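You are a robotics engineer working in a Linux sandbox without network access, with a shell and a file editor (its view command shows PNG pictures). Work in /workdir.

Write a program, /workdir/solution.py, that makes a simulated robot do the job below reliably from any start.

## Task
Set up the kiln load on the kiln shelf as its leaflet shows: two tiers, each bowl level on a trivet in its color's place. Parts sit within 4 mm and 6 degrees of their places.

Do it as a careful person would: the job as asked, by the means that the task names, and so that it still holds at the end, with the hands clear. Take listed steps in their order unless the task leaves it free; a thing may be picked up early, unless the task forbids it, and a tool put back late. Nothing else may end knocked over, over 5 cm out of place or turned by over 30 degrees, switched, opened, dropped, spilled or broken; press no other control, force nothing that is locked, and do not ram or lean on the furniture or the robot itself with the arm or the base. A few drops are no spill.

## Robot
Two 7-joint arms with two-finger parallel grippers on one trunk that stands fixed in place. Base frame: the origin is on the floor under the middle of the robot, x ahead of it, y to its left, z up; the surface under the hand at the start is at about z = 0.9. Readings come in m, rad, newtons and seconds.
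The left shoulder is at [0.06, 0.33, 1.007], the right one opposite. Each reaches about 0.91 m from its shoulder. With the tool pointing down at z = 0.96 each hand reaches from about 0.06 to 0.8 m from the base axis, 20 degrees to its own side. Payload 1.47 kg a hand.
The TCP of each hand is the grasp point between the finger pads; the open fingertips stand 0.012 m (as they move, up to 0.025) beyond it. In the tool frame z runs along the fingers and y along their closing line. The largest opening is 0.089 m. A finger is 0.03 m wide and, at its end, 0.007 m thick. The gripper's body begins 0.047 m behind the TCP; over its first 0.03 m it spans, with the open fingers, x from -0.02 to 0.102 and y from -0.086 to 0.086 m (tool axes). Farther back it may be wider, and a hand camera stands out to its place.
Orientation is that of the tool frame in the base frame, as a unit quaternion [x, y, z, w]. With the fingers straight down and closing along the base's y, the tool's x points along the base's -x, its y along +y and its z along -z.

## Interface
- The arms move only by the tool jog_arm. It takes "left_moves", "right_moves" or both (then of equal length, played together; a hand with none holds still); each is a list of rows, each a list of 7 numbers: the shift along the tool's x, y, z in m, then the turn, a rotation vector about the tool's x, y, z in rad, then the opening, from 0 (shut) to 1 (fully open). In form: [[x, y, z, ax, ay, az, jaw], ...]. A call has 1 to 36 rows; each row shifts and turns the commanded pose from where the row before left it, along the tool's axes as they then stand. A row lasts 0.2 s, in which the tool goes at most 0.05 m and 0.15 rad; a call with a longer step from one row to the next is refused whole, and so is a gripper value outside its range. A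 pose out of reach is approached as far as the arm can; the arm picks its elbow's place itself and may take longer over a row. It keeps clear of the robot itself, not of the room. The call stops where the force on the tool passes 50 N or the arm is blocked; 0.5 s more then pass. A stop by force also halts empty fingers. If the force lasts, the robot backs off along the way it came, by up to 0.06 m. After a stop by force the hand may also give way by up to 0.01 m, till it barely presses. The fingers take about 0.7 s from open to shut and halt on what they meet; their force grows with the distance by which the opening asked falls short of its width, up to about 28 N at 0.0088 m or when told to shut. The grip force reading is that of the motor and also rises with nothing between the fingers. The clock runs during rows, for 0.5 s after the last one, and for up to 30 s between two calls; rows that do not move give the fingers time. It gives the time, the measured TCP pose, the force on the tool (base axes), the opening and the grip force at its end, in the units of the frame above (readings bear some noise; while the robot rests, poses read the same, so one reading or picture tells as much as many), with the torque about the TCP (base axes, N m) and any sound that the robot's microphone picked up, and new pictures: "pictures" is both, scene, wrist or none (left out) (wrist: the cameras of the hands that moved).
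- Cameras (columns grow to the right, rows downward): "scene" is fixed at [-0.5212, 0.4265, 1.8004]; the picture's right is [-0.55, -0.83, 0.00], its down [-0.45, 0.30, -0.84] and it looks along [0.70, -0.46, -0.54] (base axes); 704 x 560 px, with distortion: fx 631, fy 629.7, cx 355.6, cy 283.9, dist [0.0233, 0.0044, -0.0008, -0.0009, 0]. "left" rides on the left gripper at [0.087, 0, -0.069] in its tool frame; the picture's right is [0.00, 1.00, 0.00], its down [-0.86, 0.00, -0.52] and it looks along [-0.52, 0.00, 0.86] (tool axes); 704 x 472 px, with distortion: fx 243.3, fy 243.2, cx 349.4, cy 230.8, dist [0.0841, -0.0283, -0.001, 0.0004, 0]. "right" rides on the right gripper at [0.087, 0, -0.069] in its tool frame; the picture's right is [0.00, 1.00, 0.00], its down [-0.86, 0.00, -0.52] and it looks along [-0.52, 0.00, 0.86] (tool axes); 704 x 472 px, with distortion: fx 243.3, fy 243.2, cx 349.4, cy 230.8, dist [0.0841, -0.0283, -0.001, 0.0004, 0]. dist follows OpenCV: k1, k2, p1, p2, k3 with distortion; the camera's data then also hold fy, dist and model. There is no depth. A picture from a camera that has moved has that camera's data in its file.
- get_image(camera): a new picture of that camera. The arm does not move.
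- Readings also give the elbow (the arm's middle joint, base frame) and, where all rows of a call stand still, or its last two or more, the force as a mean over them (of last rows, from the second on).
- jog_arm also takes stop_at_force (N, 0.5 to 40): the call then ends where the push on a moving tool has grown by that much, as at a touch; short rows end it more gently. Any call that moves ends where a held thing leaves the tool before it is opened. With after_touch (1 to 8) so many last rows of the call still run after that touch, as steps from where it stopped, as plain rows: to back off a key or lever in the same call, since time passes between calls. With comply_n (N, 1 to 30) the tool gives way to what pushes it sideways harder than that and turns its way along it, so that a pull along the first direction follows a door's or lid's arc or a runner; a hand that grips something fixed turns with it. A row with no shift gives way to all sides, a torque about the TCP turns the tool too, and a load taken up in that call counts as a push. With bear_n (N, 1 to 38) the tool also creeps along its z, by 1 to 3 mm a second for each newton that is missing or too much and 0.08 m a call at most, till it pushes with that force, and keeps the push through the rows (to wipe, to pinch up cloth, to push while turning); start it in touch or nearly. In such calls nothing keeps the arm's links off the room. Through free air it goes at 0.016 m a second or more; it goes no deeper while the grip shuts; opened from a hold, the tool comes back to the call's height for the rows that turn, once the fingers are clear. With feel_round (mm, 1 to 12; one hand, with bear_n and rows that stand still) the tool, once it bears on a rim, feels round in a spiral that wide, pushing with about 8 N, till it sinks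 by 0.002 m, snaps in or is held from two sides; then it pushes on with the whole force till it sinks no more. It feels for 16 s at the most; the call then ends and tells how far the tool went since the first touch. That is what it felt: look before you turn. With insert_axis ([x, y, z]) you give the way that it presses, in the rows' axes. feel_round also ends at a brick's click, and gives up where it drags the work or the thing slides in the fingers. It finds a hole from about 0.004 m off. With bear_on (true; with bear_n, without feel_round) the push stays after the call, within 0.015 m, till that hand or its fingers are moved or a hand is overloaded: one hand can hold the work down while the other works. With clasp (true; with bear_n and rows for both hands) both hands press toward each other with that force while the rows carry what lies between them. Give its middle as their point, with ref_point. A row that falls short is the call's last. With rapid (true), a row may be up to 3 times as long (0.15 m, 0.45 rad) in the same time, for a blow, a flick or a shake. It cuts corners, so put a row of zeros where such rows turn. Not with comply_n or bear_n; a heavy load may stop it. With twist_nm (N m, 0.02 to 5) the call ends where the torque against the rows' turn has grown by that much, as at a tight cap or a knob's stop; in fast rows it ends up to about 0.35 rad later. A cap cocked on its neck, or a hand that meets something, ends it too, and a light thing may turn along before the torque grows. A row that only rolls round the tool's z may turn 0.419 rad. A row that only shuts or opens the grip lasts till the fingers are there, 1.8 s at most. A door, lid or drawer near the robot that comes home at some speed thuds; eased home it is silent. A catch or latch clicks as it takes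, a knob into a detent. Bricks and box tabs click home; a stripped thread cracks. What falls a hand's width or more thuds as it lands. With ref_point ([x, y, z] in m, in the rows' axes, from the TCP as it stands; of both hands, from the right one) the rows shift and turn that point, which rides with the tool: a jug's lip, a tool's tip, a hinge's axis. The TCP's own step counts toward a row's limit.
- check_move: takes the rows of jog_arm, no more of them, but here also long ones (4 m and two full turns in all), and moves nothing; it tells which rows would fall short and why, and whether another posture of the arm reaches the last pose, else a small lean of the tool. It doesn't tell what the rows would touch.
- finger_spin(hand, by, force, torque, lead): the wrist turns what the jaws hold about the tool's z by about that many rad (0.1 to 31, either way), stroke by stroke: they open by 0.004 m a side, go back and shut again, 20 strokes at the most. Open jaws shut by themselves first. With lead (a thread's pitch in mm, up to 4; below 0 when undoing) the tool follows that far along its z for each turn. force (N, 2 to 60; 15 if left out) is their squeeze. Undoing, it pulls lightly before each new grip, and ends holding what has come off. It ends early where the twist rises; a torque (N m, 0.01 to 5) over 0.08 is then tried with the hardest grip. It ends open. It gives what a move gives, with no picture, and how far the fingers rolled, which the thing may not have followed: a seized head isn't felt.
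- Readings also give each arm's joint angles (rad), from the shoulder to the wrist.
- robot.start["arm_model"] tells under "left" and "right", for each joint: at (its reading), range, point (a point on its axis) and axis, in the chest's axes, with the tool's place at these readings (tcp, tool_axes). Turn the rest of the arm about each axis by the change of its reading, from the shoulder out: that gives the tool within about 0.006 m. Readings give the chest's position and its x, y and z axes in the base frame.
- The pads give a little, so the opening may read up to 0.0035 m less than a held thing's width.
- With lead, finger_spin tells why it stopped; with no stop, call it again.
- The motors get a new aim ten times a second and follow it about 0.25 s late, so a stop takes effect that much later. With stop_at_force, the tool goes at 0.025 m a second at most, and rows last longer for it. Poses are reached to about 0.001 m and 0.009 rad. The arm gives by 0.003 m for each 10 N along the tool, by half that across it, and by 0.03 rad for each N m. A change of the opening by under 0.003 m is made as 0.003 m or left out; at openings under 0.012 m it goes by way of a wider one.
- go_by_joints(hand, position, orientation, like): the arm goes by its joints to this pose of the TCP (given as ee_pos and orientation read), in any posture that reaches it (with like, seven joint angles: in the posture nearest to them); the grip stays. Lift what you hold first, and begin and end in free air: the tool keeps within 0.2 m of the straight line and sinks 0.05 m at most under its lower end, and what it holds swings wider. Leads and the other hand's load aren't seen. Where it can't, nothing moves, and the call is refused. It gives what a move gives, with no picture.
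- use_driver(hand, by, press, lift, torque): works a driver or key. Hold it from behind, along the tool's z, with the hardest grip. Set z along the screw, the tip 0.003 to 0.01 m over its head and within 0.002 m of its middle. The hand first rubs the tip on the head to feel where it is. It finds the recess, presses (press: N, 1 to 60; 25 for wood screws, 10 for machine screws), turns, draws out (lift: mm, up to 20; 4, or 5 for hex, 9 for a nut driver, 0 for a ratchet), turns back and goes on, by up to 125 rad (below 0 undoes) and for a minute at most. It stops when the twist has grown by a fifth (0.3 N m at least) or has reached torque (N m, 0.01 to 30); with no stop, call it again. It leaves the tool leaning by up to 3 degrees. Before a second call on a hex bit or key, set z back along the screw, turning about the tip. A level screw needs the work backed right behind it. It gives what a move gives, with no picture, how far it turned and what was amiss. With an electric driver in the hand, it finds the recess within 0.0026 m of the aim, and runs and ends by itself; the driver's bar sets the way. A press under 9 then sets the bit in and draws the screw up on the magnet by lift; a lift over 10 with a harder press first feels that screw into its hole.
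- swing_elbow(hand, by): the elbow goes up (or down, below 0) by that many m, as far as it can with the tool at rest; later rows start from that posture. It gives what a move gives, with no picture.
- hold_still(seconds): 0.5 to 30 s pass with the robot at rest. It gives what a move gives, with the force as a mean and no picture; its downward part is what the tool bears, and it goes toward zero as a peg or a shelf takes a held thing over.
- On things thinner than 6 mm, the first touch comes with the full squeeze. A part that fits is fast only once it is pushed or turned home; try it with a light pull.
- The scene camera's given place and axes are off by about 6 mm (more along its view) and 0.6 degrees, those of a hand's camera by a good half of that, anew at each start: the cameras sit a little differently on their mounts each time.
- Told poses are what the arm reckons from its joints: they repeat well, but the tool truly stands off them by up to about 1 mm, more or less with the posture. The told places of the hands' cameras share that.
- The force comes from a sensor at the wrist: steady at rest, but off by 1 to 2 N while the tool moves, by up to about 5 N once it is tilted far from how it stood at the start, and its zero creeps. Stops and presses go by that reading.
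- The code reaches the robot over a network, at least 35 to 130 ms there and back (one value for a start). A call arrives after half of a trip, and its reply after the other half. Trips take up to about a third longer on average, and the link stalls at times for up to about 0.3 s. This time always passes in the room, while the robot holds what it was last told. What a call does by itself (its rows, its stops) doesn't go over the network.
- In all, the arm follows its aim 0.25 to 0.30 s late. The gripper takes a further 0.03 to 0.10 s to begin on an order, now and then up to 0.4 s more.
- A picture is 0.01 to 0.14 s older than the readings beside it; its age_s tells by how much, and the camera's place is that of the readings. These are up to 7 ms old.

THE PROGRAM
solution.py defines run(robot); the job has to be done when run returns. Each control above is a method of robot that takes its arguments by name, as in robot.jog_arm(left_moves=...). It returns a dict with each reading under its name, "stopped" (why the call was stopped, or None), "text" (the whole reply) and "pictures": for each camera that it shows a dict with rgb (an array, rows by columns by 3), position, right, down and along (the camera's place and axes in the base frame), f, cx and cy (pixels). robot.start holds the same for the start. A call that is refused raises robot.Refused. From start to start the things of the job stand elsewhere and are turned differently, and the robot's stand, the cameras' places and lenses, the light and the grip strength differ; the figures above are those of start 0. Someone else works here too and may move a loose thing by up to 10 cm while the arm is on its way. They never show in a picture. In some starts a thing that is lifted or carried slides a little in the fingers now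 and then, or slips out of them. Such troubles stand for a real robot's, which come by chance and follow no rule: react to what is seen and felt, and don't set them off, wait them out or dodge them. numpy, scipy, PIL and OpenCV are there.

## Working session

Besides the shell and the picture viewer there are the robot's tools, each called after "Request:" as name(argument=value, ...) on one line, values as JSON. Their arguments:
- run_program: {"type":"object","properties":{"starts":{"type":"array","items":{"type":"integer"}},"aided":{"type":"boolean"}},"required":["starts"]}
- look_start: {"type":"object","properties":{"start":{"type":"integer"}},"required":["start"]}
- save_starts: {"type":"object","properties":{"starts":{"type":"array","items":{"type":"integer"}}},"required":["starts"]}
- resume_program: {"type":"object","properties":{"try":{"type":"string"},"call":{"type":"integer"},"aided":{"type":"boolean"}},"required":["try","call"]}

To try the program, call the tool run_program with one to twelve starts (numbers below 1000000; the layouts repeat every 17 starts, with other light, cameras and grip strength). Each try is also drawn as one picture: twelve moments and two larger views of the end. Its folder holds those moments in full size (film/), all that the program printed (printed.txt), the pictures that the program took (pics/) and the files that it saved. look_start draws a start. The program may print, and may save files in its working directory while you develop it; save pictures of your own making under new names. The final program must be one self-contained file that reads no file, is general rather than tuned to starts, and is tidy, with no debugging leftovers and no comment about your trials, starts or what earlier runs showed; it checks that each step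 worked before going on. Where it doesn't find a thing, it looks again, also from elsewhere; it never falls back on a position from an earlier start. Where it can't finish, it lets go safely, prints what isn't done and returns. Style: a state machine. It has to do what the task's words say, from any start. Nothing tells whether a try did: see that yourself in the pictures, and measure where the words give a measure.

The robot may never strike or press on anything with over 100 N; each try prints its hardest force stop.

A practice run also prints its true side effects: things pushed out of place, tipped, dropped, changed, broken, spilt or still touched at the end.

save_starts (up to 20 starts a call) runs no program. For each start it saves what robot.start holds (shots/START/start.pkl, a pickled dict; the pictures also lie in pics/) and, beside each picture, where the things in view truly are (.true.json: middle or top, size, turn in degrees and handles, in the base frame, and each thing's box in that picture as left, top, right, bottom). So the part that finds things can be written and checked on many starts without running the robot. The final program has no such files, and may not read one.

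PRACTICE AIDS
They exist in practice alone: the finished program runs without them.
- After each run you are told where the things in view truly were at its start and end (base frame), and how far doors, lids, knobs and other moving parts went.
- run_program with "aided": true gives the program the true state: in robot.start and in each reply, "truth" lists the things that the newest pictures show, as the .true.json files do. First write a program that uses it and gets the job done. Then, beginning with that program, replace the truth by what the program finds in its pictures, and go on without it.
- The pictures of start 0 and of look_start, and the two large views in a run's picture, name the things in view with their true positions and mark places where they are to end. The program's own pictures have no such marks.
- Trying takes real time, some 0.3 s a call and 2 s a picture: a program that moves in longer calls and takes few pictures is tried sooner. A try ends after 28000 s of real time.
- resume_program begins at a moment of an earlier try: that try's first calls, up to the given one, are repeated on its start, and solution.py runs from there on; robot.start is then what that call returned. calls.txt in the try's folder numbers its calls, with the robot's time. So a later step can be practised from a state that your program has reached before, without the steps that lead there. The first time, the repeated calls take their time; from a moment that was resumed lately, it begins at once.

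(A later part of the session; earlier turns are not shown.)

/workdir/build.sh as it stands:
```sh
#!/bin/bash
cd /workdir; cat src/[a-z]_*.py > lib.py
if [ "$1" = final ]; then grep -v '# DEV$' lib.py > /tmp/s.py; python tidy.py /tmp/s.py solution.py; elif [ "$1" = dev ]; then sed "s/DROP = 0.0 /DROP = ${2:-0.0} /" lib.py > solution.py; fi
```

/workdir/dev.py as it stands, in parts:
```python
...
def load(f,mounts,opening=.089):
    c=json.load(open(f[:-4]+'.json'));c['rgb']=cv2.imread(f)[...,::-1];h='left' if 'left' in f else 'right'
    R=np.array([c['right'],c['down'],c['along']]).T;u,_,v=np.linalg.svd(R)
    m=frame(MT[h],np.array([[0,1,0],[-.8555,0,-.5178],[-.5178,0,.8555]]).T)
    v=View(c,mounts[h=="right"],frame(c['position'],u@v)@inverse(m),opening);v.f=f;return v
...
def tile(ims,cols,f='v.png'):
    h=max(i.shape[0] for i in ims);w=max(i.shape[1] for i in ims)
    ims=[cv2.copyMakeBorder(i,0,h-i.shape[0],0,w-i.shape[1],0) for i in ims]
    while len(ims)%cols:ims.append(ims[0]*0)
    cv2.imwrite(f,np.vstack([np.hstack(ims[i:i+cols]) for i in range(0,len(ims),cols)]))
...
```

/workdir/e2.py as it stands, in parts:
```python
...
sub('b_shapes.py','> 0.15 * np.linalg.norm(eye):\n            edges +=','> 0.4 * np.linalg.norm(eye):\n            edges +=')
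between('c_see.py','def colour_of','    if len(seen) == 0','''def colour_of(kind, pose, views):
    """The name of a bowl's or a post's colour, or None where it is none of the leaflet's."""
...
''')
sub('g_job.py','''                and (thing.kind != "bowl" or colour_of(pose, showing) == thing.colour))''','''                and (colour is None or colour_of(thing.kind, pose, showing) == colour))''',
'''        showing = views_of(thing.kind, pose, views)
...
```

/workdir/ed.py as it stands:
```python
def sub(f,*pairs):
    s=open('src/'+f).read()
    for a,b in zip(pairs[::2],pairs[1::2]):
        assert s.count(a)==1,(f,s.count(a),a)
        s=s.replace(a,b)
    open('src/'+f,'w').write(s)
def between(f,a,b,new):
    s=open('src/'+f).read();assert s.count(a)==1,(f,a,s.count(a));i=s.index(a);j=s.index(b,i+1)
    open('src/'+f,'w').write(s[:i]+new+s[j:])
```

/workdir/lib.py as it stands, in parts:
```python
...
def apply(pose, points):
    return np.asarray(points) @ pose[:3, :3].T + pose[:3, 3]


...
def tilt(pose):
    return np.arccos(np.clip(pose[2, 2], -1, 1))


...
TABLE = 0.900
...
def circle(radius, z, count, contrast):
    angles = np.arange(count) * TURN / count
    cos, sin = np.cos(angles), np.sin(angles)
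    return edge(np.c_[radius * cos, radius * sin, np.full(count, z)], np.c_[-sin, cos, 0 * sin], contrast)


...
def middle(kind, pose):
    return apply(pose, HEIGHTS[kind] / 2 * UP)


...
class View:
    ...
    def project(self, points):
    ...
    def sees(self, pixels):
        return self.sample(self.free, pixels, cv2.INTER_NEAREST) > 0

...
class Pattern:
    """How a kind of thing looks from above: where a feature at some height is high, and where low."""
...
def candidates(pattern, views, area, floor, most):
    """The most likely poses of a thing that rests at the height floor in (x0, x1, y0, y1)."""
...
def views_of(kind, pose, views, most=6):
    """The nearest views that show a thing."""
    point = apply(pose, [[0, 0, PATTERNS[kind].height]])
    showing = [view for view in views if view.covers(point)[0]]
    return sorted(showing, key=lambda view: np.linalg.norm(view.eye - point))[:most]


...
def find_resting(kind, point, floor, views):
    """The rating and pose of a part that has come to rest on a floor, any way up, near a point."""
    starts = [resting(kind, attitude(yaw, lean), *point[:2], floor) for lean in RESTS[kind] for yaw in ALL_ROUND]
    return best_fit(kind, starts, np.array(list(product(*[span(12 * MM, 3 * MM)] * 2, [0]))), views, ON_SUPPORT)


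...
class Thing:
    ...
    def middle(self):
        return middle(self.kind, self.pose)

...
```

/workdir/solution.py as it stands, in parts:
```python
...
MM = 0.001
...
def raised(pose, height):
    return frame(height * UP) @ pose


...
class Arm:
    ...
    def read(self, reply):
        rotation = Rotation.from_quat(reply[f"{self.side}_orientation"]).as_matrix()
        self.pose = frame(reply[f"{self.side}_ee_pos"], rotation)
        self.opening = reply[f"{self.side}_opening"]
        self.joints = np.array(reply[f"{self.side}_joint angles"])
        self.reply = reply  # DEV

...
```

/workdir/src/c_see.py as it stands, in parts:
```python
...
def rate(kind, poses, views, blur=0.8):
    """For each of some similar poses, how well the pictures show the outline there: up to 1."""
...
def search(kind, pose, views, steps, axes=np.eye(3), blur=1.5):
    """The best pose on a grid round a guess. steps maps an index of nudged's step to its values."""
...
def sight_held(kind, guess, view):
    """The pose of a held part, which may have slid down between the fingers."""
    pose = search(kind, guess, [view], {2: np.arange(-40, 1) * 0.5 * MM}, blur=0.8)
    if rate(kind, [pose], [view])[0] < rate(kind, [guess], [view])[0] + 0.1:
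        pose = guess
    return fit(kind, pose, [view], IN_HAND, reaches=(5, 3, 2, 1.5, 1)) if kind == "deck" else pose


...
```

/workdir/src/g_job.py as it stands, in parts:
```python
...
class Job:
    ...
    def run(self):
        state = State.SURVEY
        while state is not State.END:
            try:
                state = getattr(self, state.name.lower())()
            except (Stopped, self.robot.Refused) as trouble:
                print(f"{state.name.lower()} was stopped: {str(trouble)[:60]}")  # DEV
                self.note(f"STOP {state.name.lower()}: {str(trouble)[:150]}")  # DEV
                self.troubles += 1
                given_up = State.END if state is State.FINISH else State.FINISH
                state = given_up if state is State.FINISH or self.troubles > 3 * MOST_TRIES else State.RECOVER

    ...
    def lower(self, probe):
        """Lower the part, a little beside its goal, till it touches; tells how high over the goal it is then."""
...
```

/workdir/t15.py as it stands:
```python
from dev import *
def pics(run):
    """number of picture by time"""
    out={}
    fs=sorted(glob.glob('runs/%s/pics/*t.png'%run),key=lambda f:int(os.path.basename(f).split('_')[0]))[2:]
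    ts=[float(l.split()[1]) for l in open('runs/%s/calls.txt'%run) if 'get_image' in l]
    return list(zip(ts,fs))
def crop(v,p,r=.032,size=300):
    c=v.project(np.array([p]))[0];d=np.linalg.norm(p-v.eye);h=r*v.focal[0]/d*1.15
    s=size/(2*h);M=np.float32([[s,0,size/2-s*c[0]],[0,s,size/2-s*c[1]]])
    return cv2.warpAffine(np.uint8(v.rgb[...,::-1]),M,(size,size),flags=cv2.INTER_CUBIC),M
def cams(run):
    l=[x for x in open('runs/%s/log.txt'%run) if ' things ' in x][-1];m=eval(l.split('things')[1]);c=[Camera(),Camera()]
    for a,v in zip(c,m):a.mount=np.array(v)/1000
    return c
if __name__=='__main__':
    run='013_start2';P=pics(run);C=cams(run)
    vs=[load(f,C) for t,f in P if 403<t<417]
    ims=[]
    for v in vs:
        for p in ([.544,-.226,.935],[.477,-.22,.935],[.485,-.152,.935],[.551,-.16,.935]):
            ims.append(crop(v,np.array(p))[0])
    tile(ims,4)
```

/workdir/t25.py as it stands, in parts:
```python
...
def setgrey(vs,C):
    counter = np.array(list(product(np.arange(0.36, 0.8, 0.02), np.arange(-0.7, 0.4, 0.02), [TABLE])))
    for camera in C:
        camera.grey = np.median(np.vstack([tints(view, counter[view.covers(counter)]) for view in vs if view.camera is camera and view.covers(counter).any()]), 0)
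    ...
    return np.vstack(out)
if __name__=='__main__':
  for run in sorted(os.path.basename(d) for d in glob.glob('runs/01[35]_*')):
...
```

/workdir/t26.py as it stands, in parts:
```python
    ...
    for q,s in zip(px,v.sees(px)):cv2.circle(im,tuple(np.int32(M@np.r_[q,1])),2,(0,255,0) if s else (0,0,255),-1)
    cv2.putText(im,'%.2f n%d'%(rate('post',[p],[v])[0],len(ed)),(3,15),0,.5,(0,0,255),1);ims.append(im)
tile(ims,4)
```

```bash
cd /workdir; for s in 0 1 3 4 5 6; do echo == $s; grep "STOP\|INSPECT\|VACATE\|SEARCH\|ASIDE\|found\|LOST\| things " runs/016_start$s/log.txt | cut -c1-150; grep "held" runs/016_start$s/log.txt | grep -v "\[-*0.0 -*0.0 -*0.0|" | cut -c1-120; done; python - <<'E'
import pickle
from lib import *
W=pickle.load(open('worlds.pkl','rb'))
for n in (12,13): print(n,[t.kind for t in W[n].things].count('trivet'))
E
```

```text
== 0
   77 21 views 156 spots 22 things [[4.5, -0.3, -4.4, -2.1, 0.0, -0.3], [1.2, 3.7, -4.4, -6.0, 2.2, -0.5]]
  383 STOP set_down: the post does not sink home
  421 INSPECT [0.414 0.172 0.927] left 4
  505 INSPECT [ 0.437 -0.004  0.907] left 4
  623 INSPECT [ 0.42  -0.05   0.976] left 4
  727 INSPECT [ 0.438 -0.005  0.96 ] right 4
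  356   held 21.3 0.72 [-0.0 0.0 -3.0|0.0 0.0 0.0] T<-0.1 0.9 0.4|15.1 t0>
  524   held 14.0 0.72 [-0.1 0.2 0.6|-0.3 -0.0 -0.1] T<0.3 -0.2 -2.3|-0.2 t1>
== 1
   81 21 views 167 spots 22 things [[2.7, -4.9, 0.4, 1.3, 0.9, -1.2], [2.2, 3.7, -3.4, -5.3, 1.9, 2.0]]
  168 INSPECT [0.502 0.363 0.91 ] left 4
   found trivet  0.90 [0.556 0.406 0.91 ] tilt 0 from [0.502 0.363 0.91 ]
  445 INSPECT [ 0.543 -0.106  0.907] right 4
  658 INSPECT [ 0.544 -0.107  0.96 ] right 4
  458   held 13.9 0.73 [-0.1 0.1 0.3|-0.2 -0.1 -0.1] T<0.3 0.3 0.3|-0.2 t0>
== 3
   81 21 views 77 spots 22 things [[-0.1, -0.8, -1.0, 2.7, -0.7, 3.1], [0.5, 0.6, 0.0, -0.6, 6.6, 0.6]]
  114 INSPECT [ 0.255 -0.135  0.91 ] right 4
   found trivet  0.92 [ 0.253 -0.187  0.91 ] tilt 0 from [ 0.255 -0.135  0.91 ]
  283 INSPECT [ 0.447 -0.231  0.929] right 4
  455 INSPECT [ 0.415 -0.196  0.907] right 4
  651 INSPECT [ 0.416 -0.196  0.961] right 4
  468   held 14.0 0.72 [0.1 0.0 0.1|-0.0 -0.2 0.1] T<-0.1 -0.6 -1.8|-0.4 t1>
== 4
   74 21 views 99 spots 22 things [[2.6, 0.5, -4.7, 1.8, 5.5, -3.9], [4.2, -0.2, 0.5, 4.7, 2.5, -1.0]]
  378 INSPECT [ 0.415 -0.096  0.907] right 4
  495 INSPECT [ 0.391 -0.135  0.976] right 4
  589 INSPECT [ 0.415 -0.095  0.96 ] right 4
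  389   held 14.0 0.74 [0.2 -0.1 0.6|-0.0 -0.0 0.1] T<-0.5 0.4 -0.5|0.0 t0>
  442   held 1.6 0.81 [0.0 -0.0 -2.0|0.0 0.0 0.0] T<-0.6 0.7 -1.2|-0.8 t4>
== 5
   78 21 views 72 spots 22 things [[-0.7, -0.0, 6.6, -0.5, -1.6, 1.4], [0.2, 1.6, 5.6, 2.0, 2.5, 2.8]]
  275 INSPECT [ 0.539 -0.092  0.929] right 4
  432 INSPECT [ 0.51  -0.061  0.907] right 4
  482 INSPECT [0.618 0.066 0.91 ] left 4
   found trivet  0.81 [0.6   0.142 0.91 ] tilt 0 from [0.618 0.066 0.91 ]
  668 INSPECT [ 0.511 -0.062  0.96 ] right 4
  444   held 14.0 0.79 [-0.1 0.1 0.0|-0.0 -0.2 0.0] T<1.6 -0.1 0.2|0.0 t0>
== 6
   75 21 views 110 spots 22 things [[1.5, -2.0, 0.5, 4.2, 0.2, -1.0], [1.1, 1.2, -10.1, 0.2, 0.5, -0.0]]
  104 INSPECT [ 0.253 -0.028  0.91 ] right 4
   found trivet  0.84 [ 0.297 -0.017  0.91 ] tilt 0 from [ 0.253 -0.028  0.91 ]
  165 STOP carry: stopped in row 9 (right hand): the held thing left the tool; the commanded pose is now the measured one
  181 INSPECT [ 0.301 -0.108  0.91 ] right 4
   found trivet  0.79 [ 0.293 -0.033  0.915] tilt 22 from [ 0.301 -0.108  0.91 ]
  181 ASIDE trivet [0.36 0.01] tilt 22>0 right cost 11.6 [ 0.292 -0.029] pitch 0.16 0.35
  239 INSPECT [0.357 0.011 0.91 ] right 4
  372 INSPECT [ 0.316 -0.197  0.929] right 4
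  503 INSPECT [ 0.345 -0.164  0.907] right 4
  687 INSPECT [ 0.346 -0.164  0.96 ] right 4
  165 STOP carry: stopped in row 9 (right hand): the held thing left the tool; the commanded pose is now the measured on
  517   held 14.0 0.80 [0.1 0.3 0.5|0.0 0.0 -0.0] T<-0.0 -0.1 -1.1|-0.4 t0>
12 6
13 6
```

```bash
cd /workdir && grep -v "hyp\|   free " runs/016_start0/log.txt | grep -B32 -A22 "sink home" | cut -c1-150
```

```text
  287   check 0.83 [-0.0 -0.3 0.0|0.0 -0.0 -0.0] T<-0.3 -0.5 0.2|127.1 t0>
  287 back left post right cost 0.0 [ 0.622 -0.263] pitch -0.00 0.00
  292   hover 0.74 [-0.1 -1.4 -0.0|0.0 -0.0 -0.0] T<-0.4 -0.9 0.0|127.0 t0>
  297   shut 21.9 0.70 [-0.5 0.0 0.4|0.2 -0.2 -0.0] T<-0.2 -0.3 0.0|127.0 t1>
  302   held 21.6 0.68 [-0.0 -0.0 0.0|0.0 0.0 0.0] T<0.2 -0.9 0.4|127.8 t1>
  302   base shelf 0.76 [0.3 0.4 0.0|0.0 0.0 0.2] T<-0.8 1.0 0.2|-0.1 t0>
  309   touch True [-0.4 -0.0 -0.4|0.2 0.2 0.1] [0.3, 0.3, 0.2] T<-0.0 -1.1 0.2|127.9 t0>
  312   base shelf 0.65 [-0.2 0.0 0.0|-0.0 0.0 0.1] T<-0.6 1.0 0.2|-0.2 t0>
  312   check 0.70 [0.1 0.1 -0.0|0.0 -0.0 -0.0] T<-0.1 -0.9 0.2|127.8 t0>
  312 back right post right cost 0.1 [0.414 0.172] pitch 0.00 0.00
  316   hover 0.61 [0.2 -0.2 -0.0|0.0 -0.0 -0.0] T<-0.2 0.3 0.1|15.0 t0>
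  321   shut 21.3 0.60 [0.0 -0.5 -0.1|0.1 -0.3 0.3] T<-0.8 0.5 0.1|15.0 t1>
  325   held 21.3 0.59 [-0.0 -0.0 -0.0|0.0 0.0 0.0] T<-0.7 1.6 -2.2|15.1 t0>
  325   base shelf 0.77 [-1.0 -0.8 0.0|-0.0 0.0 -0.2] T<0.4 1.8 0.2|-0.1 t0>
  332   touch True [0.1 0.2 2.6|-0.4 0.0 -0.1] [0.6, 0.4, 0.4] T<-0.7 1.1 0.2|14.9 t0>
  332   held 21.3 0.65 [0.0 0.0 -0.0|0.0 0.0 0.0] T<-0.8 1.0 -2.4|15.1 t0>
  338   touch True [0.7 0.0 6.1|-0.4 0.0 -0.1] [0.4, 0.9, 0.5] T<0.2 0.7 4.2|14.9 t0>
  338   held 21.3 0.63 [0.0 -0.0 -0.0|0.0 0.0 0.0] T<-0.5 0.7 -1.9|15.1 t0>
  344   touch True [-1.5 -0.3 2.4|-0.2 -0.1 -0.2] [0.7, -0.2, 0.2] T<-2.0 0.6 0.2|14.9 t0>
  344   held 21.3 0.64 [-0.0 -0.0 -0.0|0.0 0.0 0.0] T<-0.5 0.9 -2.2|15.1 t0>
  350   touch True [0.4 1.2 6.0|-0.3 -0.2 -0.2] [0.2, 0.5, 0.0] T<-0.3 2.0 4.2|14.9 t0>
  350   held 21.3 0.64 [0.0 0.0 0.0|0.0 0.0 0.0] T<-0.8 0.8 -1.8|15.1 t0>
  356   touch True [-1.0 -0.7 5.8|-0.2 -0.1 -0.2] [1.6, 0.5, 0.3] T<-1.1 0.2 3.2|14.9 t0>
  356   held 21.3 0.72 [-0.0 0.0 -3.0|0.0 0.0 0.0] T<-0.1 0.9 0.4|15.1 t0>
  363   touch True [-0.1 -0.9 3.1|0.2 0.2 0.3] [0.8, 0.7, -0.1] T<-0.2 -0.2 4.2|14.9 t0>
  363   held 21.3 0.71 [0.0 -0.0 0.0|0.0 0.0 0.0] T<-0.0 0.7 1.1|14.6 t0>
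  370   touch True [-0.6 1.2 2.0|0.1 0.2 -0.2] [0.4, 0.0, -0.1] T<-1.6 1.5 3.2|14.9 t0>
  370   held 21.3 0.72 [-0.0 0.0 0.0|0.0 0.0 0.0] T<-1.0 0.3 1.2|15.1 t0>
  376   touch True [2.6 0.9 4.5|-0.2 -0.1 -0.2] [0.5, -0.3, 0.5] T<1.5 1.2 5.2|14.9 t0>
  376   held 21.3 0.70 [0.0 -0.0 0.0|0.0 0.0 0.0] T<-1.1 0.3 0.7|15.1 t0>
  383   touch True [-1.8 0.7 2.8|0.2 0.2 -0.1] [1.1, -0.2, 0.1] T<-2.0 0.6 3.2|14.9 t0>
  383   held 21.3 0.71 [0.0 -0.0 0.0|0.0 0.0 0.0] T<-0.3 -0.1 0.4|15.1 t0>
  383 STOP set_down: the post does not sink home
  383   recover [ 0.519 -0.066  0.974] 0.0213
  387   held 21.3 0.60 [0.0 -0.0 -0.0|0.0 0.0 0.0] T<-1.0 0.3 0.8|15.0 t0>
  395   touch True [0.0 0.1 -0.8|0.1 0.0 0.1] [0.9, 0.2, 0.2] T<-0.9 1.0 0.1|15.0 t0>
  421 INSPECT [0.414 0.172 0.927] left 4
   review post  0.85 [-0.7 0.7 0.0|-0.0 0.0 -0.0]  
   review post  0.82 [-0.3 0.4 0.0|0.0 -0.0 -0.0]  
   review post  0.84 [-1.8 -0.4 0.1|0.0 -0.0 -0.0] off [0.6 1.7 0.1|0.0 -0.0 -120.0] 
  421 back right post left cost 0.1 [0.489 0.204] pitch 0.00 -0.00
  427   hover 0.72 [-0.4 0.1 -0.0|-0.0 -0.0 0.0] T<0.1 -0.2 0.0|154.0 t0>
  432   shut 21.9 0.63 [0.6 0.3 -0.1|0.1 -0.3 -0.2] T<-0.2 -0.1 0.0|154.0 t0>
  436   held 21.9 0.71 [0.0 0.0 -0.0|0.0 0.0 0.0] T<0.2 -0.3 -0.1|154.2 t0>
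  436   base shelf 0.56 [0.5 1.3 -0.0|-0.0 -0.0 0.2] T<-0.1 0.5 0.2|-0.3 t0>
  443   touch True [0.1 0.5 0.0|0.2 0.0 0.1] [0.2, 0.0, 0.7] T<-0.6 0.0 0.2|153.7 t0>
  446   base shelf 0.52 [-0.0 0.2 -0.0|-0.0 -0.0 0.0] T<-0.1 0.3 0.2|-0.3 t0>
  446   check 0.75 [-0.4 0.0 -0.0|-0.0 -0.0 -0.0] T<-0.5 0.1 0.2|153.7 t0>
  446 front left post left cost 0.0 [0.414 0.173] pitch -0.00 -0.00
  450   hover 0.65 [0.2 -0.1 -0.0|0.0 0.0 0.0] T<0.0 -0.3 0.0|-165.0 t0>
  454   shut 21.3 0.62 [0.1 0.0 -0.1|-0.1 -0.3 -0.1] T<-0.1 0.0 0.0|-165.0 t0>
  458   held 21.3 0.62 [-0.0 0.0 -0.0|0.0 0.0 0.0] T<0.4 -0.1 0.0|-165.4 t0>
  458   base shelf 0.81 [0.3 0.4 0.0|0.0 -0.0 -0.0] T<-0.4 -0.0 0.2|-0.3 t0>
  465   touch True [-0.3 -0.3 0.3|-0.1 0.4 -0.4] [0.0, 0.1, 0.7] T<-0.1 -0.2 0.2|-165.3 t0>
  468   base shelf 0.82 [-0.1 -0.3 0.0|0.0 -0.0 0.0] T<-0.4 0.2 0.2|-0.3 t0>
```

```bash
cd /workdir && cat > e3.py <<'E'
from ed import *
sub('c_see.py','''    pose = search(kind, guess, [view], {2: np.arange(-40, 1) * 0.5 * MM}, blur=0.8)
    if rate(kind, [pose], [view])[0] < rate(kind, [guess], [view])[0] + 0.1:
        pose = guess
''','''    slides = np.arange(0, 0.02, 0.5 * MM)
    poses = [raised(guess, -slide) for slide in slides]
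    pose = poses[np.argmax(rate(kind, poses, [view]) - 10 * slides)]
''')
sub('g_job.py','''            except (Stopped, self.robot.Refused) as trouble:
                print(f"{state.name.lower()} was stopped: {str(trouble)[:60]}")  # DEV
''','''            except (Stopped, self.robot.Refused) as trouble:
                print(f"Trouble in {state.name}: {str(trouble).splitlines()[0][:80]}")
''')
E
python e3.py; cat > tidy.py <<'E'
import re,sys,ast
s=open(sys.argv[1]).read()
s=re.sub(r'\n{4,}','\n\n\n',s)
s=re.sub(r'\n\n\n+(    \S)',r'\n\n\1',s)
s=re.sub(r'\n+(# -{90,}\n# [^\n]*\n# -{90,})',r'\n\n\n\1',s)
s=s.rstrip()+'\n'
open(sys.argv[2],'w').write(s)
tree=ast.parse(s)
names=set()
for n in ast.walk(tree):
    if isinstance(n,(ast.FunctionDef,ast.ClassDef)):names.add(n.name)
    elif isinstance(n,ast.Name) and isinstance(n.ctx,ast.Store):names.add(n.id)
    elif isinstance(n,ast.alias):names.add(n.asname or n.name)
    elif isinstance(n,ast.Attribute) and isinstance(n.ctx,ast.Store):names.add(n.attr)
print('used once:',sorted(n for n in names if len(re.findall(r'\b%s\b'%n,s))<2))
for i,l in enumerate(s.split('\n'),1):
    if len(l)>120:print('long',i,len(l),l[:60])
    if re.search(r'LOG|DEV|fmt\(|\.note\(|truth|RNG|DROP',l):print('dev',i,l)
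print(len(s.split('\n')),'lines')
E
./build.sh final && python -c "import solution" && cp solution.py final_try.py; python -m pyflakes solution.py 2>&1 | head; ./build.sh dev 0.3 && grep -n "DROP" solution.py | cut -c1-120
```

```text
used once: ['TRIVET_RADIUS', 'approach', 'carry', 'check', 'choose', 'finish', 'recover', 'set_down', 'survey', 'touched']
long 1094 121     pads = [(0, 0, 10), (0.3, 0, 6), (1, 0, 2)] + [(cost, si
long 1445 122 PROBES = MM * np.array([(0, 0), (1.4, 0), (-1.4, 0), (0.7, 1
long 1790 121             if len(self.leads) < 2 and all(np.linalg.norm(sp
long 1810 122             part.pose = resting(part.kind, level(yaw=heading
1834 lines
python3.13: No module named pyflakes
19:LOG = open('log.txt', 'w', buffering=1); DROP = 0.3  # DEV
1528:        if carrying and self.task.place and self.tries[self.task.place] == 1 and RNG.random() < DROP * (self.task.p
1881:    global RNG; RNG = np.random.default_rng(int(np.sum(robot.start['pictures']['left']['rgb'][::7, ::7], dtype=int)
```

Request:
run_program(starts=[7,8,9,11], aided=true)

```text
start 7: the program ran to its end; ended at 552 s after 311 calls; force stops 0; side effects: none; picture: runs/017_start7/film.png
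truly, at the start (base frame, m): kiln shelf middle [0.515, -0.195, 0.907], turned -90.0 degrees; kiln post middle [0.646, -0.05, 0.927], turned -128.0 degrees; kiln post middle [0.636, 0.047, 0.927], turned 14.0 degrees; kiln post middle [0.66, -0.224, 0.927], turned 133.0 degrees; kiln post middle [0.498, -0.026, 0.927], turned 28.0 degrees; steel deck middle [0.597, -0.393, 0.92], turned -90.0 degrees; wing trivet middle [0.586, -0.014, 0.91], turned 10.0 degrees; red enamel bowl middle [0.54, -0.567, 0.91], turned -38.0 degrees; wing trivet middle [0.465, 0.198, 0.91], turned 23.0 degrees; yellow enamel bowl middle [0.739, -0.348, 0.91], turned -85.0 degrees; wing trivet middle [0.374, -0.222, 0.91], turned -174.0 degrees; green enamel bowl middle [0.732, -0.518, 0.91], turned 27.0 degrees; wing trivet middle [0.435, -0.05, 0.91], turned -107.0 degrees; blue enamel bowl middle [0.634, -0.66, 0.91], turned 175.0 degrees; wing trivet middle [0.412, 0.035, 0.91], turned -77.0 degrees; orange enamel bowl middle [0.528, -0.642, 0.91], turned 155.0 degrees
truly, at the end (base frame, m): kiln shelf middle [0.515, -0.195, 0.907], turned -90.0 degrees; kiln post middle [0.646, -0.05, 0.927], turned -128.0 degrees; kiln post middle [0.636, 0.047, 0.927], turned 14.0 degrees; kiln post middle [0.66, -0.224, 0.927], turned 133.0 degrees; steel deck middle [0.597, -0.393, 0.92], turned -90.0 degrees; wing trivet middle [0.586, -0.014, 0.91], turned 10.0 degrees; red enamel bowl middle [0.54, -0.567, 0.91], turned -38.0 degrees; wing trivet middle [0.465, 0.198, 0.91], turned 23.0 degrees; yellow enamel bowl middle [0.739, -0.348, 0.91], turned -85.0 degrees; wing trivet middle [0.397, -0.216, 0.919], turned -162.0 degrees; green enamel bowl middle [0.732, -0.518, 0.91], turned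 27.0 degrees; wing trivet middle [0.435, -0.05, 0.91], turned -107.0 degrees; blue enamel bowl middle [0.634, -0.66, 0.91], turned 175.0 degrees; wing trivet middle [0.412, 0.035, 0.91], turned -77.0 degrees; orange enamel bowl middle [0.528, -0.642, 0.91], turned 155.0 degrees; wing trivet middle [0.365, -0.03, 0.91], turned 6.0 degrees
Trouble in CARRY: forced drop
A thing that the job needs is not to be found.
Not done: trivet for the red bowl, trivet for the yellow bowl, trivet for the green bowl, trivet for the blue bowl, red bowl, yellow bowl, green bowl, blue bowl, back left post, back right post, front left post, front right post, deck, trivet for the orange bowl, trivet for the purple bowl, trivet for the white bowl, orange bowl, purple bowl, white bowl

start 8: the program ran to its end; ended at 662 s after 421 calls; force stops 0; side effects: none; picture: runs/017_start8/film.png
truly, at the start (base frame, m): kiln shelf middle [0.415, 0.005, 0.907], turned -90.0 degrees; kiln post middle [0.436, 0.178, 0.927], turned -172.0 degrees; kiln post middle [0.287, -0.098, 0.927], turned -122.0 degrees; kiln post middle [0.581, 0.05, 0.927], turned -62.0 degrees; kiln post middle [0.593, -0.055, 0.927], turned -122.0 degrees; steel deck middle [0.5, -0.21, 0.92], turned -90.0 degrees; wing trivet middle [0.266, 0.02, 0.91], turned 77.0 degrees; red enamel bowl middle [0.524, -0.467, 0.91], turned 160.0 degrees; wing trivet middle [0.377, 0.182, 0.91], turned 89.0 degrees; yellow enamel bowl middle [0.601, -0.423, 0.91], turned -40.0 degrees; wing trivet middle [0.559, 0.119, 0.91], turned -104.0 degrees; green enamel bowl middle [0.421, -0.363, 0.91], turned -81.0 degrees; wing trivet middle [0.514, 0.236, 0.91], turned -156.0 degrees; blue enamel bowl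 middle [0.523, -0.368, 0.91], turned -32.0 degrees; wing trivet middle [0.311, 0.434, 0.91], turned -84.0 degrees; orange enamel bowl middle [0.622, -0.52, 0.91], turned 107.0 degrees
truly, at the end (base frame, m): kiln shelf middle [0.415, 0.005, 0.907], turned -90.0 degrees; kiln post middle [0.436, 0.178, 0.927], turned -172.0 degrees; kiln post middle [0.287, -0.098, 0.927], turned -122.0 degrees; kiln post middle [0.581, 0.05, 0.927], turned -62.0 degrees; kiln post middle [0.593, -0.055, 0.927], turned -122.0 degrees; steel deck middle [0.5, -0.21, 0.92], turned -90.0 degrees; wing trivet middle [0.446, -0.021, 0.921], turned 30.0 degrees; red enamel bowl middle [0.449, 0.038, 0.929], turned -134.0 degrees; wing trivet middle [0.379, -0.023, 0.921], turned 30.0 degrees; yellow enamel bowl middle [0.601, -0.423, 0.91], turned -40.0 degrees; wing trivet middle [0.388, 0.038, 0.921], turned -90.0 degrees; green enamel bowl middle [0.421, -0.363, 0.91], turned -81.0 degrees; wing trivet middle [0.514, 0.236, 0.91], turned -156.0 degrees; blue enamel bowl middle [0.523, -0.368, 0.91], turned -32.0 degrees; wing trivet middle [0.311, 0.434, 0.91], turned -84.0 degrees; orange enamel bowl middle [0.622, -0.52, 0.91], turned 107.0 degrees
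Trouble in CARRY: forced drop
Trouble in CARRY: forced drop
A thing that the job needs is not to be found.
Not done: red bowl, yellow bowl, green bowl, blue bowl, back left post, back right post, front left post, front right post, deck, trivet for the orange bowl, trivet for the purple bowl, trivet for the white bowl, orange bowl, purple bowl, white bowl

start 9: the program ran to its end; ended at 933 s after 603 calls; force stops 0; side effects: none; picture: runs/017_start9/film.png
truly, at the start (base frame, m): kiln shelf middle [0.427, -0.14, 0.907], turned -90.0 degrees; kiln post middle [0.539, 0.071, 0.927], turned -168.0 degrees; kiln post middle [0.553, -0.13, 0.927], turned -139.0 degrees; kiln post middle [0.572, -0.086, 0.927], turned 74.0 degrees; kiln post middle [0.595, -0.228, 0.927], turned 86.0 degrees; steel deck middle [0.496, -0.361, 0.92], turned -90.0 degrees; wing trivet middle [0.273, 0.183, 0.91], turned 113.0 degrees; red enamel bowl middle [0.51, -0.607, 0.91], turned -87.0 degrees; wing trivet middle [0.277, 0.036, 0.91], turned 62.0 degrees; yellow enamel bowl middle [0.641, -0.331, 0.91], turned 83.0 degrees; wing trivet middle [0.481, 0.021, 0.91], turned -26.0 degrees; green enamel bowl middle [0.505, -0.527, 0.91], turned 165.0 degrees; wing trivet middle [0.565, 0.0, 0.91], turned 55.0 degrees; blue enamel bowl middle [0.583, -0.581, 0.91], turned 85.0 degrees; wing trivet middle [0.535, 0.193, 0.91], turned 29.0 degrees; orange enamel bowl middle [0.645, -0.654, 0.91], turned -100.0 degrees
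truly, at the end (base frame, m): kiln shelf middle [0.427, -0.14, 0.907], turned -90.0 degrees; kiln post middle [0.355, -0.212, 0.936], turned 177.0 degrees; kiln post middle [0.355, -0.07, 0.936], turned -125.0 degrees; kiln post middle [0.5, -0.212, 0.936], turned 60.0 degrees; steel deck middle [0.428, -0.141, 0.975], turned -90.0 degrees; wing trivet middle [0.391, -0.168, 0.921], turned 30.0 degrees; yellow enamel bowl middle [0.459, -0.174, 0.929], turned 163.0 degrees; wing trivet middle [0.481, -0.14, 0.975], turned -90.0 degrees; blue enamel bowl middle [0.394, -0.174, 0.929], turned 102.0 degrees; wing trivet middle [0.401, -0.095, 0.975], turned 31.0 degrees; orange enamel bowl middle [0.476, -0.141, 0.983], turned -25.0 degrees; wing trivet middle [0.456, -0.168, 0.921], turned 31.0 degrees; purple enamel bowl middle [0.404, -0.1, 0.983], turned 65.0 degrees; wing trivet middle [0.401, -0.177, 0.975], turned 30.0 degrees; white enamel bowl middle [0.404, -0.182, 0.983], turned -93.0 degrees; firing fork middle [0.32, -0.535, 0.911], turned -86.0 degrees
Trouble in CARRY: forced drop
Trouble in CARRY: forced drop
Trouble in CARRY: forced drop
Trouble in CARRY: forced drop
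The kiln load is set up.

start 11: the program ran to its end; ended at 512 s after 320 calls; force stops 0; side effects: none; picture: runs/017_start11/film.png
truly, at the start (base frame, m): kiln shelf middle [0.454, -0.194, 0.907], turned -89.0 degrees; kiln post middle [0.406, -0.049, 0.927], turned -136.0 degrees; kiln post middle [0.579, 0.013, 0.927], turned -162.0 degrees; kiln post middle [0.494, -0.563, 0.927], turned 168.0 degrees; kiln post middle [0.633, -0.275, 0.927], turned 170.0 degrees; steel deck middle [0.559, -0.417, 0.92], turned -84.0 degrees; wing trivet middle [0.31, -0.02, 0.91], turned -88.0 degrees; red enamel bowl middle [0.698, -0.514, 0.91], turned 161.0 degrees; wing trivet middle [0.37, 0.04, 0.91], turned 98.0 degrees; yellow enamel bowl middle [0.7, -0.425, 0.91], turned -83.0 degrees; wing trivet middle [0.633, -0.081, 0.91], turned -156.0 degrees; green enamel bowl middle [0.574, -0.58, 0.91], turned -178.0 degrees; wing trivet middle [0.564, 0.161, 0.91], turned -166.0 degrees; blue enamel bowl middle [0.578, -0.648, 0.91], turned 63.0 degrees; wing trivet middle [0.385, 0.191, 0.91], turned 11.0 degrees; orange enamel bowl middle [0.495, -0.722, 0.91], turned -180.0 degrees
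truly, at the end (base frame, m): kiln shelf middle [0.454, -0.194, 0.907], turned -89.0 degrees; kiln post middle [0.406, -0.049, 0.927], turned -136.0 degrees; kiln post middle [0.579, 0.013, 0.927], turned -162.0 degrees; kiln post middle [0.494, -0.563, 0.927], turned 168.0 degrees; kiln post middle [0.633, -0.275, 0.927], turned 170.0 degrees; steel deck middle [0.559, -0.417, 0.92], turned -84.0 degrees; wing trivet middle [0.493, -0.227, 0.921], turned -89.0 degrees; red enamel bowl middle [0.698, -0.514, 0.91], turned 161.0 degrees; wing trivet middle [0.37, 0.04, 0.91], turned 98.0 degrees; yellow enamel bowl middle [0.7, -0.425, 0.91], turned -83.0 degrees; wing trivet middle [0.483, -0.166, 0.921], turned 150.0 degrees; green enamel bowl middle [0.574, -0.58, 0.91], turned -178.0 degrees; wing trivet middle [0.564, 0.161, 0.91], turned -166.0 degrees; blue enamel bowl middle [0.578, -0.648, 0.91], turned 63.0 degrees; wing trivet middle [0.385, 0.191, 0.91], turned 11.0 degrees; orange enamel bowl middle [0.495, -0.722, 0.91], turned -180.0 degrees
Trouble in CARRY: forced drop
A thing that the job needs is not to be found.
Not done: trivet for the green bowl, trivet for the blue bowl, red bowl, yellow bowl, green bowl, blue bowl, back left post, back right post, front left post, front right post, deck, trivet for the orange bowl, trivet for the purple bowl, trivet for the white bowl, orange bowl, purple bowl, white bowl
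```

```bash
cd /workdir && for s in 7 8 11; do echo == $s; n=$(grep -n "forced" runs/017_start$s/log.txt | tail -1 | cut -d: -f1); tail -n +$((n-3)) runs/017_start$s/log.txt | grep -v "   free \|review\|False" | cut -c1-200 | head -40; done
```

```text
== 7
   75 trivet for the red bowl right cost 0.1 [ 0.373 -0.216] pitch -0.00 -0.00
   91   hover 0.87 [0.5 0.2 0.0|-0.0 0.0 -0.0] T<-0.6 -0.1 -0.1|-0.3 t0>
   95   shut 1.6 0.85 [0.1 -0.4 0.3|-0.3 0.2 -0.3] T<-0.6 0.3 -0.1|0.6 t0>
   97 STOP carry: forced drop
   97   recover [ 0.459 -0.207  0.974] 0.036
  115 INSPECT [ 0.463 -0.188  0.91 ] right 4
  115   truth [('trivet', [0.397, -0.216, 0.919], 90), ('trivet', [0.435, -0.05, 0.91], 0)]
     hyp trivet 0.50 [ 0.397 -0.215  0.913] tilt 90 True
  219 SEARCH
     hyp trivet 0.57 [ 0.397 -0.215  0.912] tilt 90 True
     hyp trivet 0.59 [ 0.397 -0.215  0.912] tilt 90 True
  264 INSPECT [ 0.397 -0.215  0.912] right 4
  264   truth [('trivet', [0.397, -0.216, 0.919], 90), ('trivet', [0.435, -0.05, 0.91], 0)]
  367 SEARCH
     hyp trivet 0.67 [ 0.397 -0.215  0.912] tilt 90 True
     hyp trivet 0.68 [ 0.397 -0.215  0.912] tilt 90 True
     hyp trivet 0.60 [0.635 0.09  0.924] tilt 39 True
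  417 INSPECT [0.635 0.09  0.924] left 4
  417   truth [('trivet', [0.397, -0.216, 0.919], 90), ('trivet', [0.435, -0.05, 0.91], 0)]
  518 SEARCH
     hyp trivet 0.57 [ 0.397 -0.215  0.913] tilt 90 True
     hyp trivet 0.57 [ 0.397 -0.215  0.912] tilt 91 True
     hyp trivet 0.57 [ 0.397 -0.215  0.912] tilt 91 True
== 8
  276 red bowl right cost 1.4 [ 0.524 -0.467] pitch -0.15 -0.15
  284   hover 0.83 [1.7 0.3 0.0|-0.0 -0.0 -0.0] T<-1.9 -0.1 -0.1|-50.0 t0>
  288   shut 43.1 0.71 [-0.3 0.0 -0.0|-0.0 -0.0 0.0] T<-1.9 -0.4 -0.1|-50.0 t0>
  294 STOP carry: forced drop
  294   recover [0.455 0.038 0.982] 0.0757
  310 INSPECT [0.449 0.038 0.91 ] right 4
  310   truth [('bowl', [0.449, 0.038, 0.929], 0)]
     hyp bowl 0.77 [0.448 0.039 0.924] tilt 0 True
   found bowl red 0.77 [0.449 0.038 0.928] tilt 2 from [0.449 0.038 0.91 ]
  416 SEARCH
  523 SEARCH
  628 SEARCH
== 11
  130 trivet for the green bowl right cost 0.2 [ 0.461 -0.046] pitch 0.00 0.00
  135   hover 0.81 [0.6 0.8 0.0|-0.0 -0.0 0.7] T[[0.483, -0.166, 0.921], 0]
  139   shut 1.5 0.74 [-0.4 0.4 0.4|-0.1 -0.0 0.7] T[[0.483, -0.166, 0.921], 0]
  142 STOP carry: forced drop
  142   recover [ 0.465 -0.08   0.973] 0.0359
  158 INSPECT [ 0.453 -0.064  0.91 ] right 4
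  158   truth [('trivet', [0.37, 0.04, 0.91], 0), ('trivet', [0.483, -0.166, 0.921], 0)]
  266 SEARCH
  372 SEARCH
  478 SEARCH
```

```bash
cd /workdir && cat > t28.py <<'E'
from t15 import *
ims=[]
for run in sys.argv[1:]:
    L=open('runs/%s/log.txt'%run).read().split('\n');i=[i for i,l in enumerate(L) if 'STOP' in l][-1];t0=int(L[i].split()[0])
    l=[l for l in L[i:] if 'INSPECT' in l][0];t1=int(l.split()[0])
    P=[f for t,f in pics(run) if t0<t<t1+1][:4]
    ims+=[cv2.imread(f)[0:330,110:590] for f in P]
tile(ims,4)
E
python t28.py 017_start7 017_start8 017_start11
```

```text
(no output)
```

View /workdir/v.png

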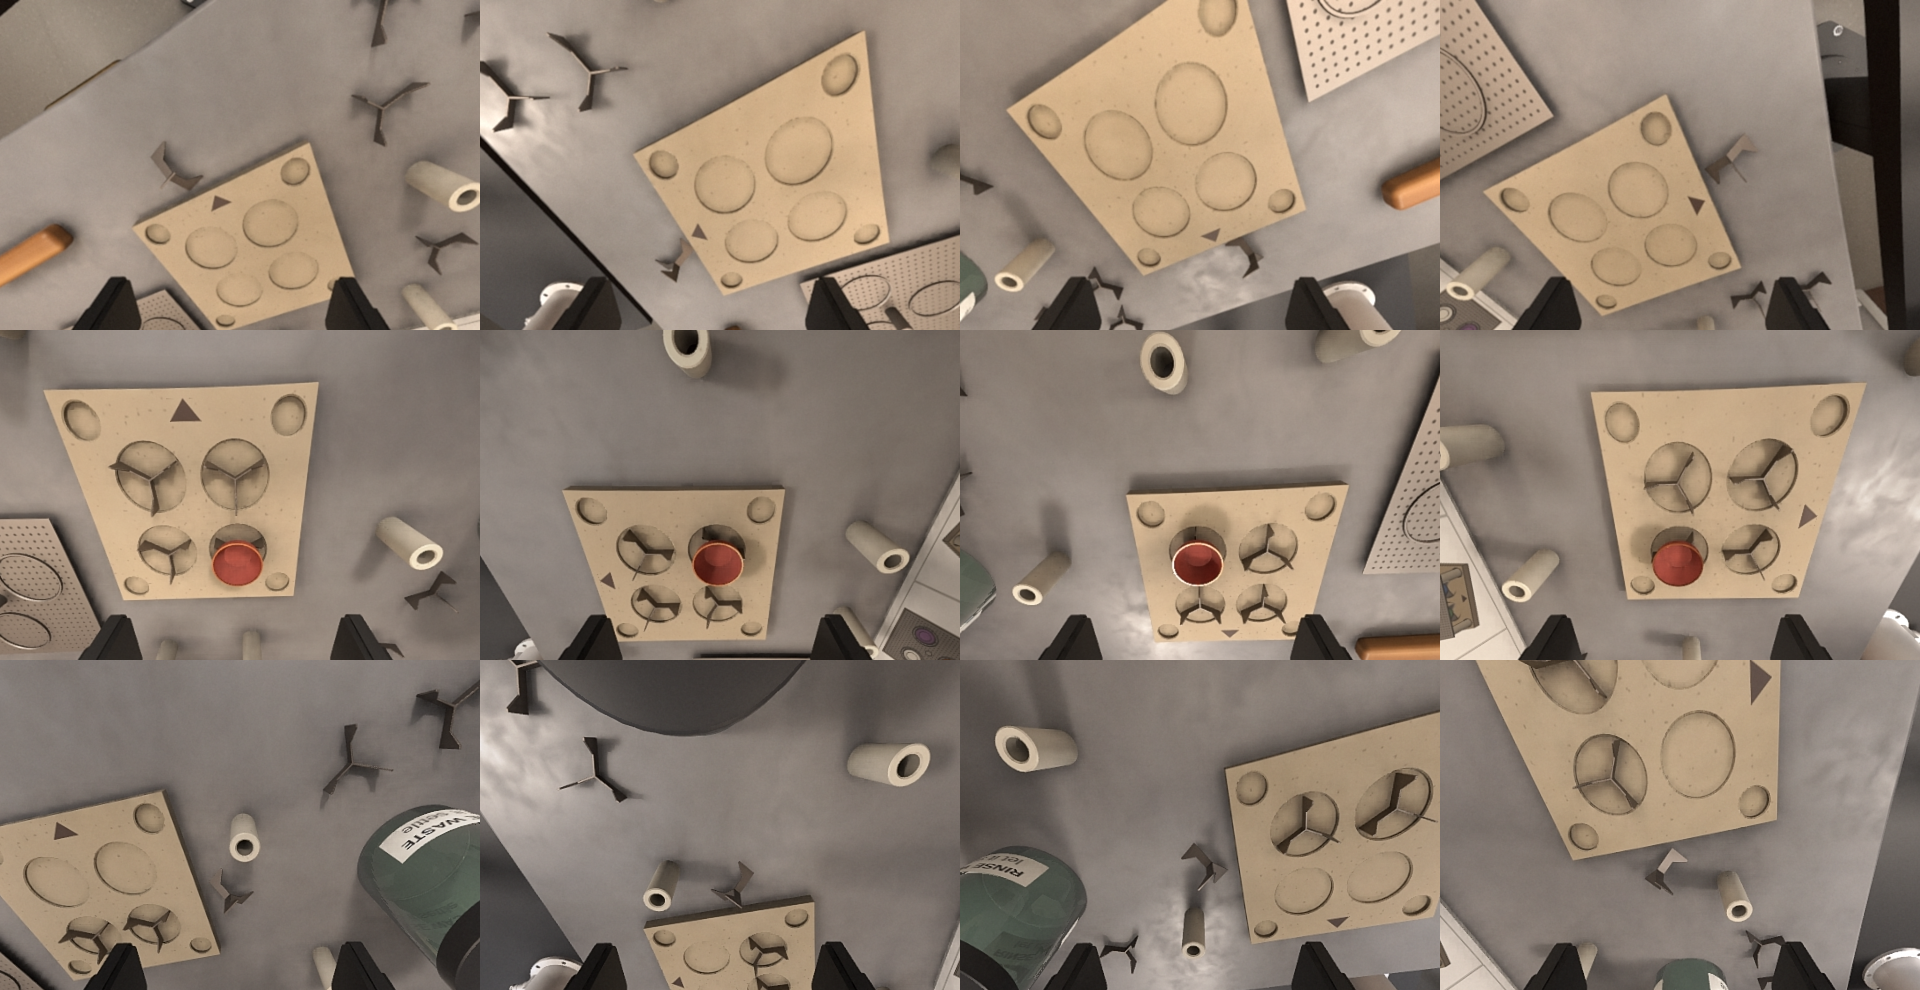

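```bash
cd /workdir && grep -h "found trivet" runs/01*/log.txt | grep -v "tilt 0 " ; cat > t29.py <<'E'
from t25 import *
import lib
def case(run,lo,hi):
    P=pics(run);C=cams(run);setgrey([load(f,C) for t,f in P if t<78][:21],C);return [load(f,C) for t,f in P if lo<t<hi]
cases=[('017_start7',98,116,(.397,-.215)),('017_start7',245,265,(.397,-.215)),('017_start11',143,159,None)]
oi=lib.outline_in
def oi2(view,kind,pose):
    e=oi(view,kind,pose)
    if kind=='trivet' and tilt(pose)>.5:e=e.copy();e[:,6:]=0
    return e
if __name__=='__main__':
  ims=[]
  for run,lo,hi,xy in cases:
    vs=case(run,lo,hi);spot=np.mean([v.eye for v in vs],0);area=(spot[0]-.15,spot[0]+.15,spot[1]-.15,spot[1]+.15)
    for feat in ('dark','edge'):
        print(feat,[np.round(g[:2,3],3).tolist() for g in candidates(Pattern(feat,10*MM,blot_pattern,.035,2*MM),vs,area,TABLE,8)])
    lib.outline_in=oi2
    R=[]
    for g in candidates(Pattern('edge',10*MM,blot_pattern,.035,2*MM),vs,area,TABLE,10):
        sv=views_of('trivet',g,vs,most=4)
        if len(sv)<2:continue
        r,p=find_resting('trivet',g[:3,3],TABLE,sv);print('  ',round(r,2),middle('trivet',p),round(np.degrees(tilt(p))));R.append((r,p))
    p=max([x for x in R if tilt(x[1])>1],key=lambda x:x[0])[1]
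    for v in vs:
        im,M=crop(v,middle('trivet',p),.03,360);ed=oi2(v,'trivet',p);px=v.project(apply(p,ed[:,:3]))
        for q,s in zip(px,v.sees(px)):cv2.circle(im,tuple(np.int32(M@np.r_[q,1])),1,(0,255,0) if s else (0,0,255),-1)
        cv2.putText(im,'%.2f n%d'%(rate('trivet',[p],[v])[0],len(ed)),(3,15),0,.5,(0,0,255),1);ims.append(im)
  tile(ims,4)
E
python t29.py
```

```text
   found trivet  0.58 [ 0.408 -0.156  0.916] tilt 27 from [ 0.486 -0.153  0.922]
   found trivet  0.79 [ 0.293 -0.033  0.915] tilt 22 from [ 0.301 -0.108  0.91 ]
   found trivet  0.86 [ 0.392 -0.109  0.923] tilt 5 from [ 0.392 -0.109  0.91 ]
dark [[0.43, -0.054], [0.408, -0.216], [0.368, -0.042], [0.538, -0.298], [0.518, -0.038], [0.592, -0.294], [0.58, -0.038], [0.434, -0.272]]
edge [[0.368, -0.044], [0.43, -0.054], [0.436, -0.274], [0.388, -0.22], [0.434, -0.114], [0.596, -0.112], [0.428, -0.196], [0.52, -0.298]]
   0.65 [ 0.367  -0.0374  0.91  ] 180
   0.89 [ 0.4292 -0.0466  0.9101] 0
   0.45 [ 0.4341 -0.2648  0.9125] 90
   0.75 [ 0.3967 -0.215   0.9125] 90
   0.47 [ 0.4396 -0.1125  0.9125] 90
   0.42 [ 0.5894 -0.1125  0.9125] 90
   0.42 [ 0.4273 -0.2053  0.9125] 90
   0.53 [ 0.5323 -0.3113  0.9125] 90
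   0.59 [ 0.5861 -0.0205  0.91  ] 180
   0.51 [ 0.5924 -0.2826  0.9125] 90
dark [[0.409, -0.217], [0.405, -0.353], [0.541, -0.297], [0.305, -0.285], [0.307, -0.229], [0.429, -0.065], [0.311, -0.083], [0.309, -0.171]]
edge [[0.405, -0.353], [0.439, -0.275], [0.391, -0.219], [0.437, -0.113], [0.423, -0.065], [0.541, -0.297], [0.315, -0.077], [0.317, -0.093]]
   0.52 [ 0.4145 -0.3641  0.9125] 90
   0.51 [ 0.4351 -0.2643  0.9125] 90
   0.74 [ 0.3969 -0.2149  0.9125] 90
   0.46 [ 0.435  -0.1204  0.9125] 90
   0.63 [ 0.4292 -0.0475  0.91  ] 180
   0.51 [ 0.5388 -0.2973  0.9125] 90
   0.45 [ 0.3062 -0.0869  0.9125] 90
   0.43 [ 0.3097 -0.0883  0.9125] 90
   0.45 [ 0.4998 -0.37    0.91  ] 180
   0.56 [ 0.3073 -0.2724  0.9125] 90
dark [[0.384, 0.041], [0.466, -0.067], [0.414, -0.051], [0.486, -0.151], [0.488, -0.165], [0.374, -0.109], [0.516, -0.095], [0.42, -0.099]]
edge [[0.384, 0.039], [0.37, -0.117], [0.534, -0.113], [0.366, -0.199], [0.482, -0.149], [0.5, -0.169], [0.46, -0.093], [0.468, -0.069]]
   0.64 [0.375  0.0412 0.91  ] 180
   0.5 [ 0.3812 -0.1142  0.9125] 90
   0.49 [ 0.5265 -0.1118  0.9125] 90
   0.32 [ 0.3749 -0.1887  0.9125] 90
   0.72 [ 0.4851 -0.1608  0.91  ] 180
   0.73 [ 0.4851 -0.1608  0.91  ] 180
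   0.56 [ 0.4715 -0.0821  0.9125] 90
   0.8 [ 0.4643 -0.0726  0.9126] 90
   0.44 [ 0.4162 -0.0521  0.9125] 90
   0.48 [0.3629 0.1004 0.91  ] 180
```

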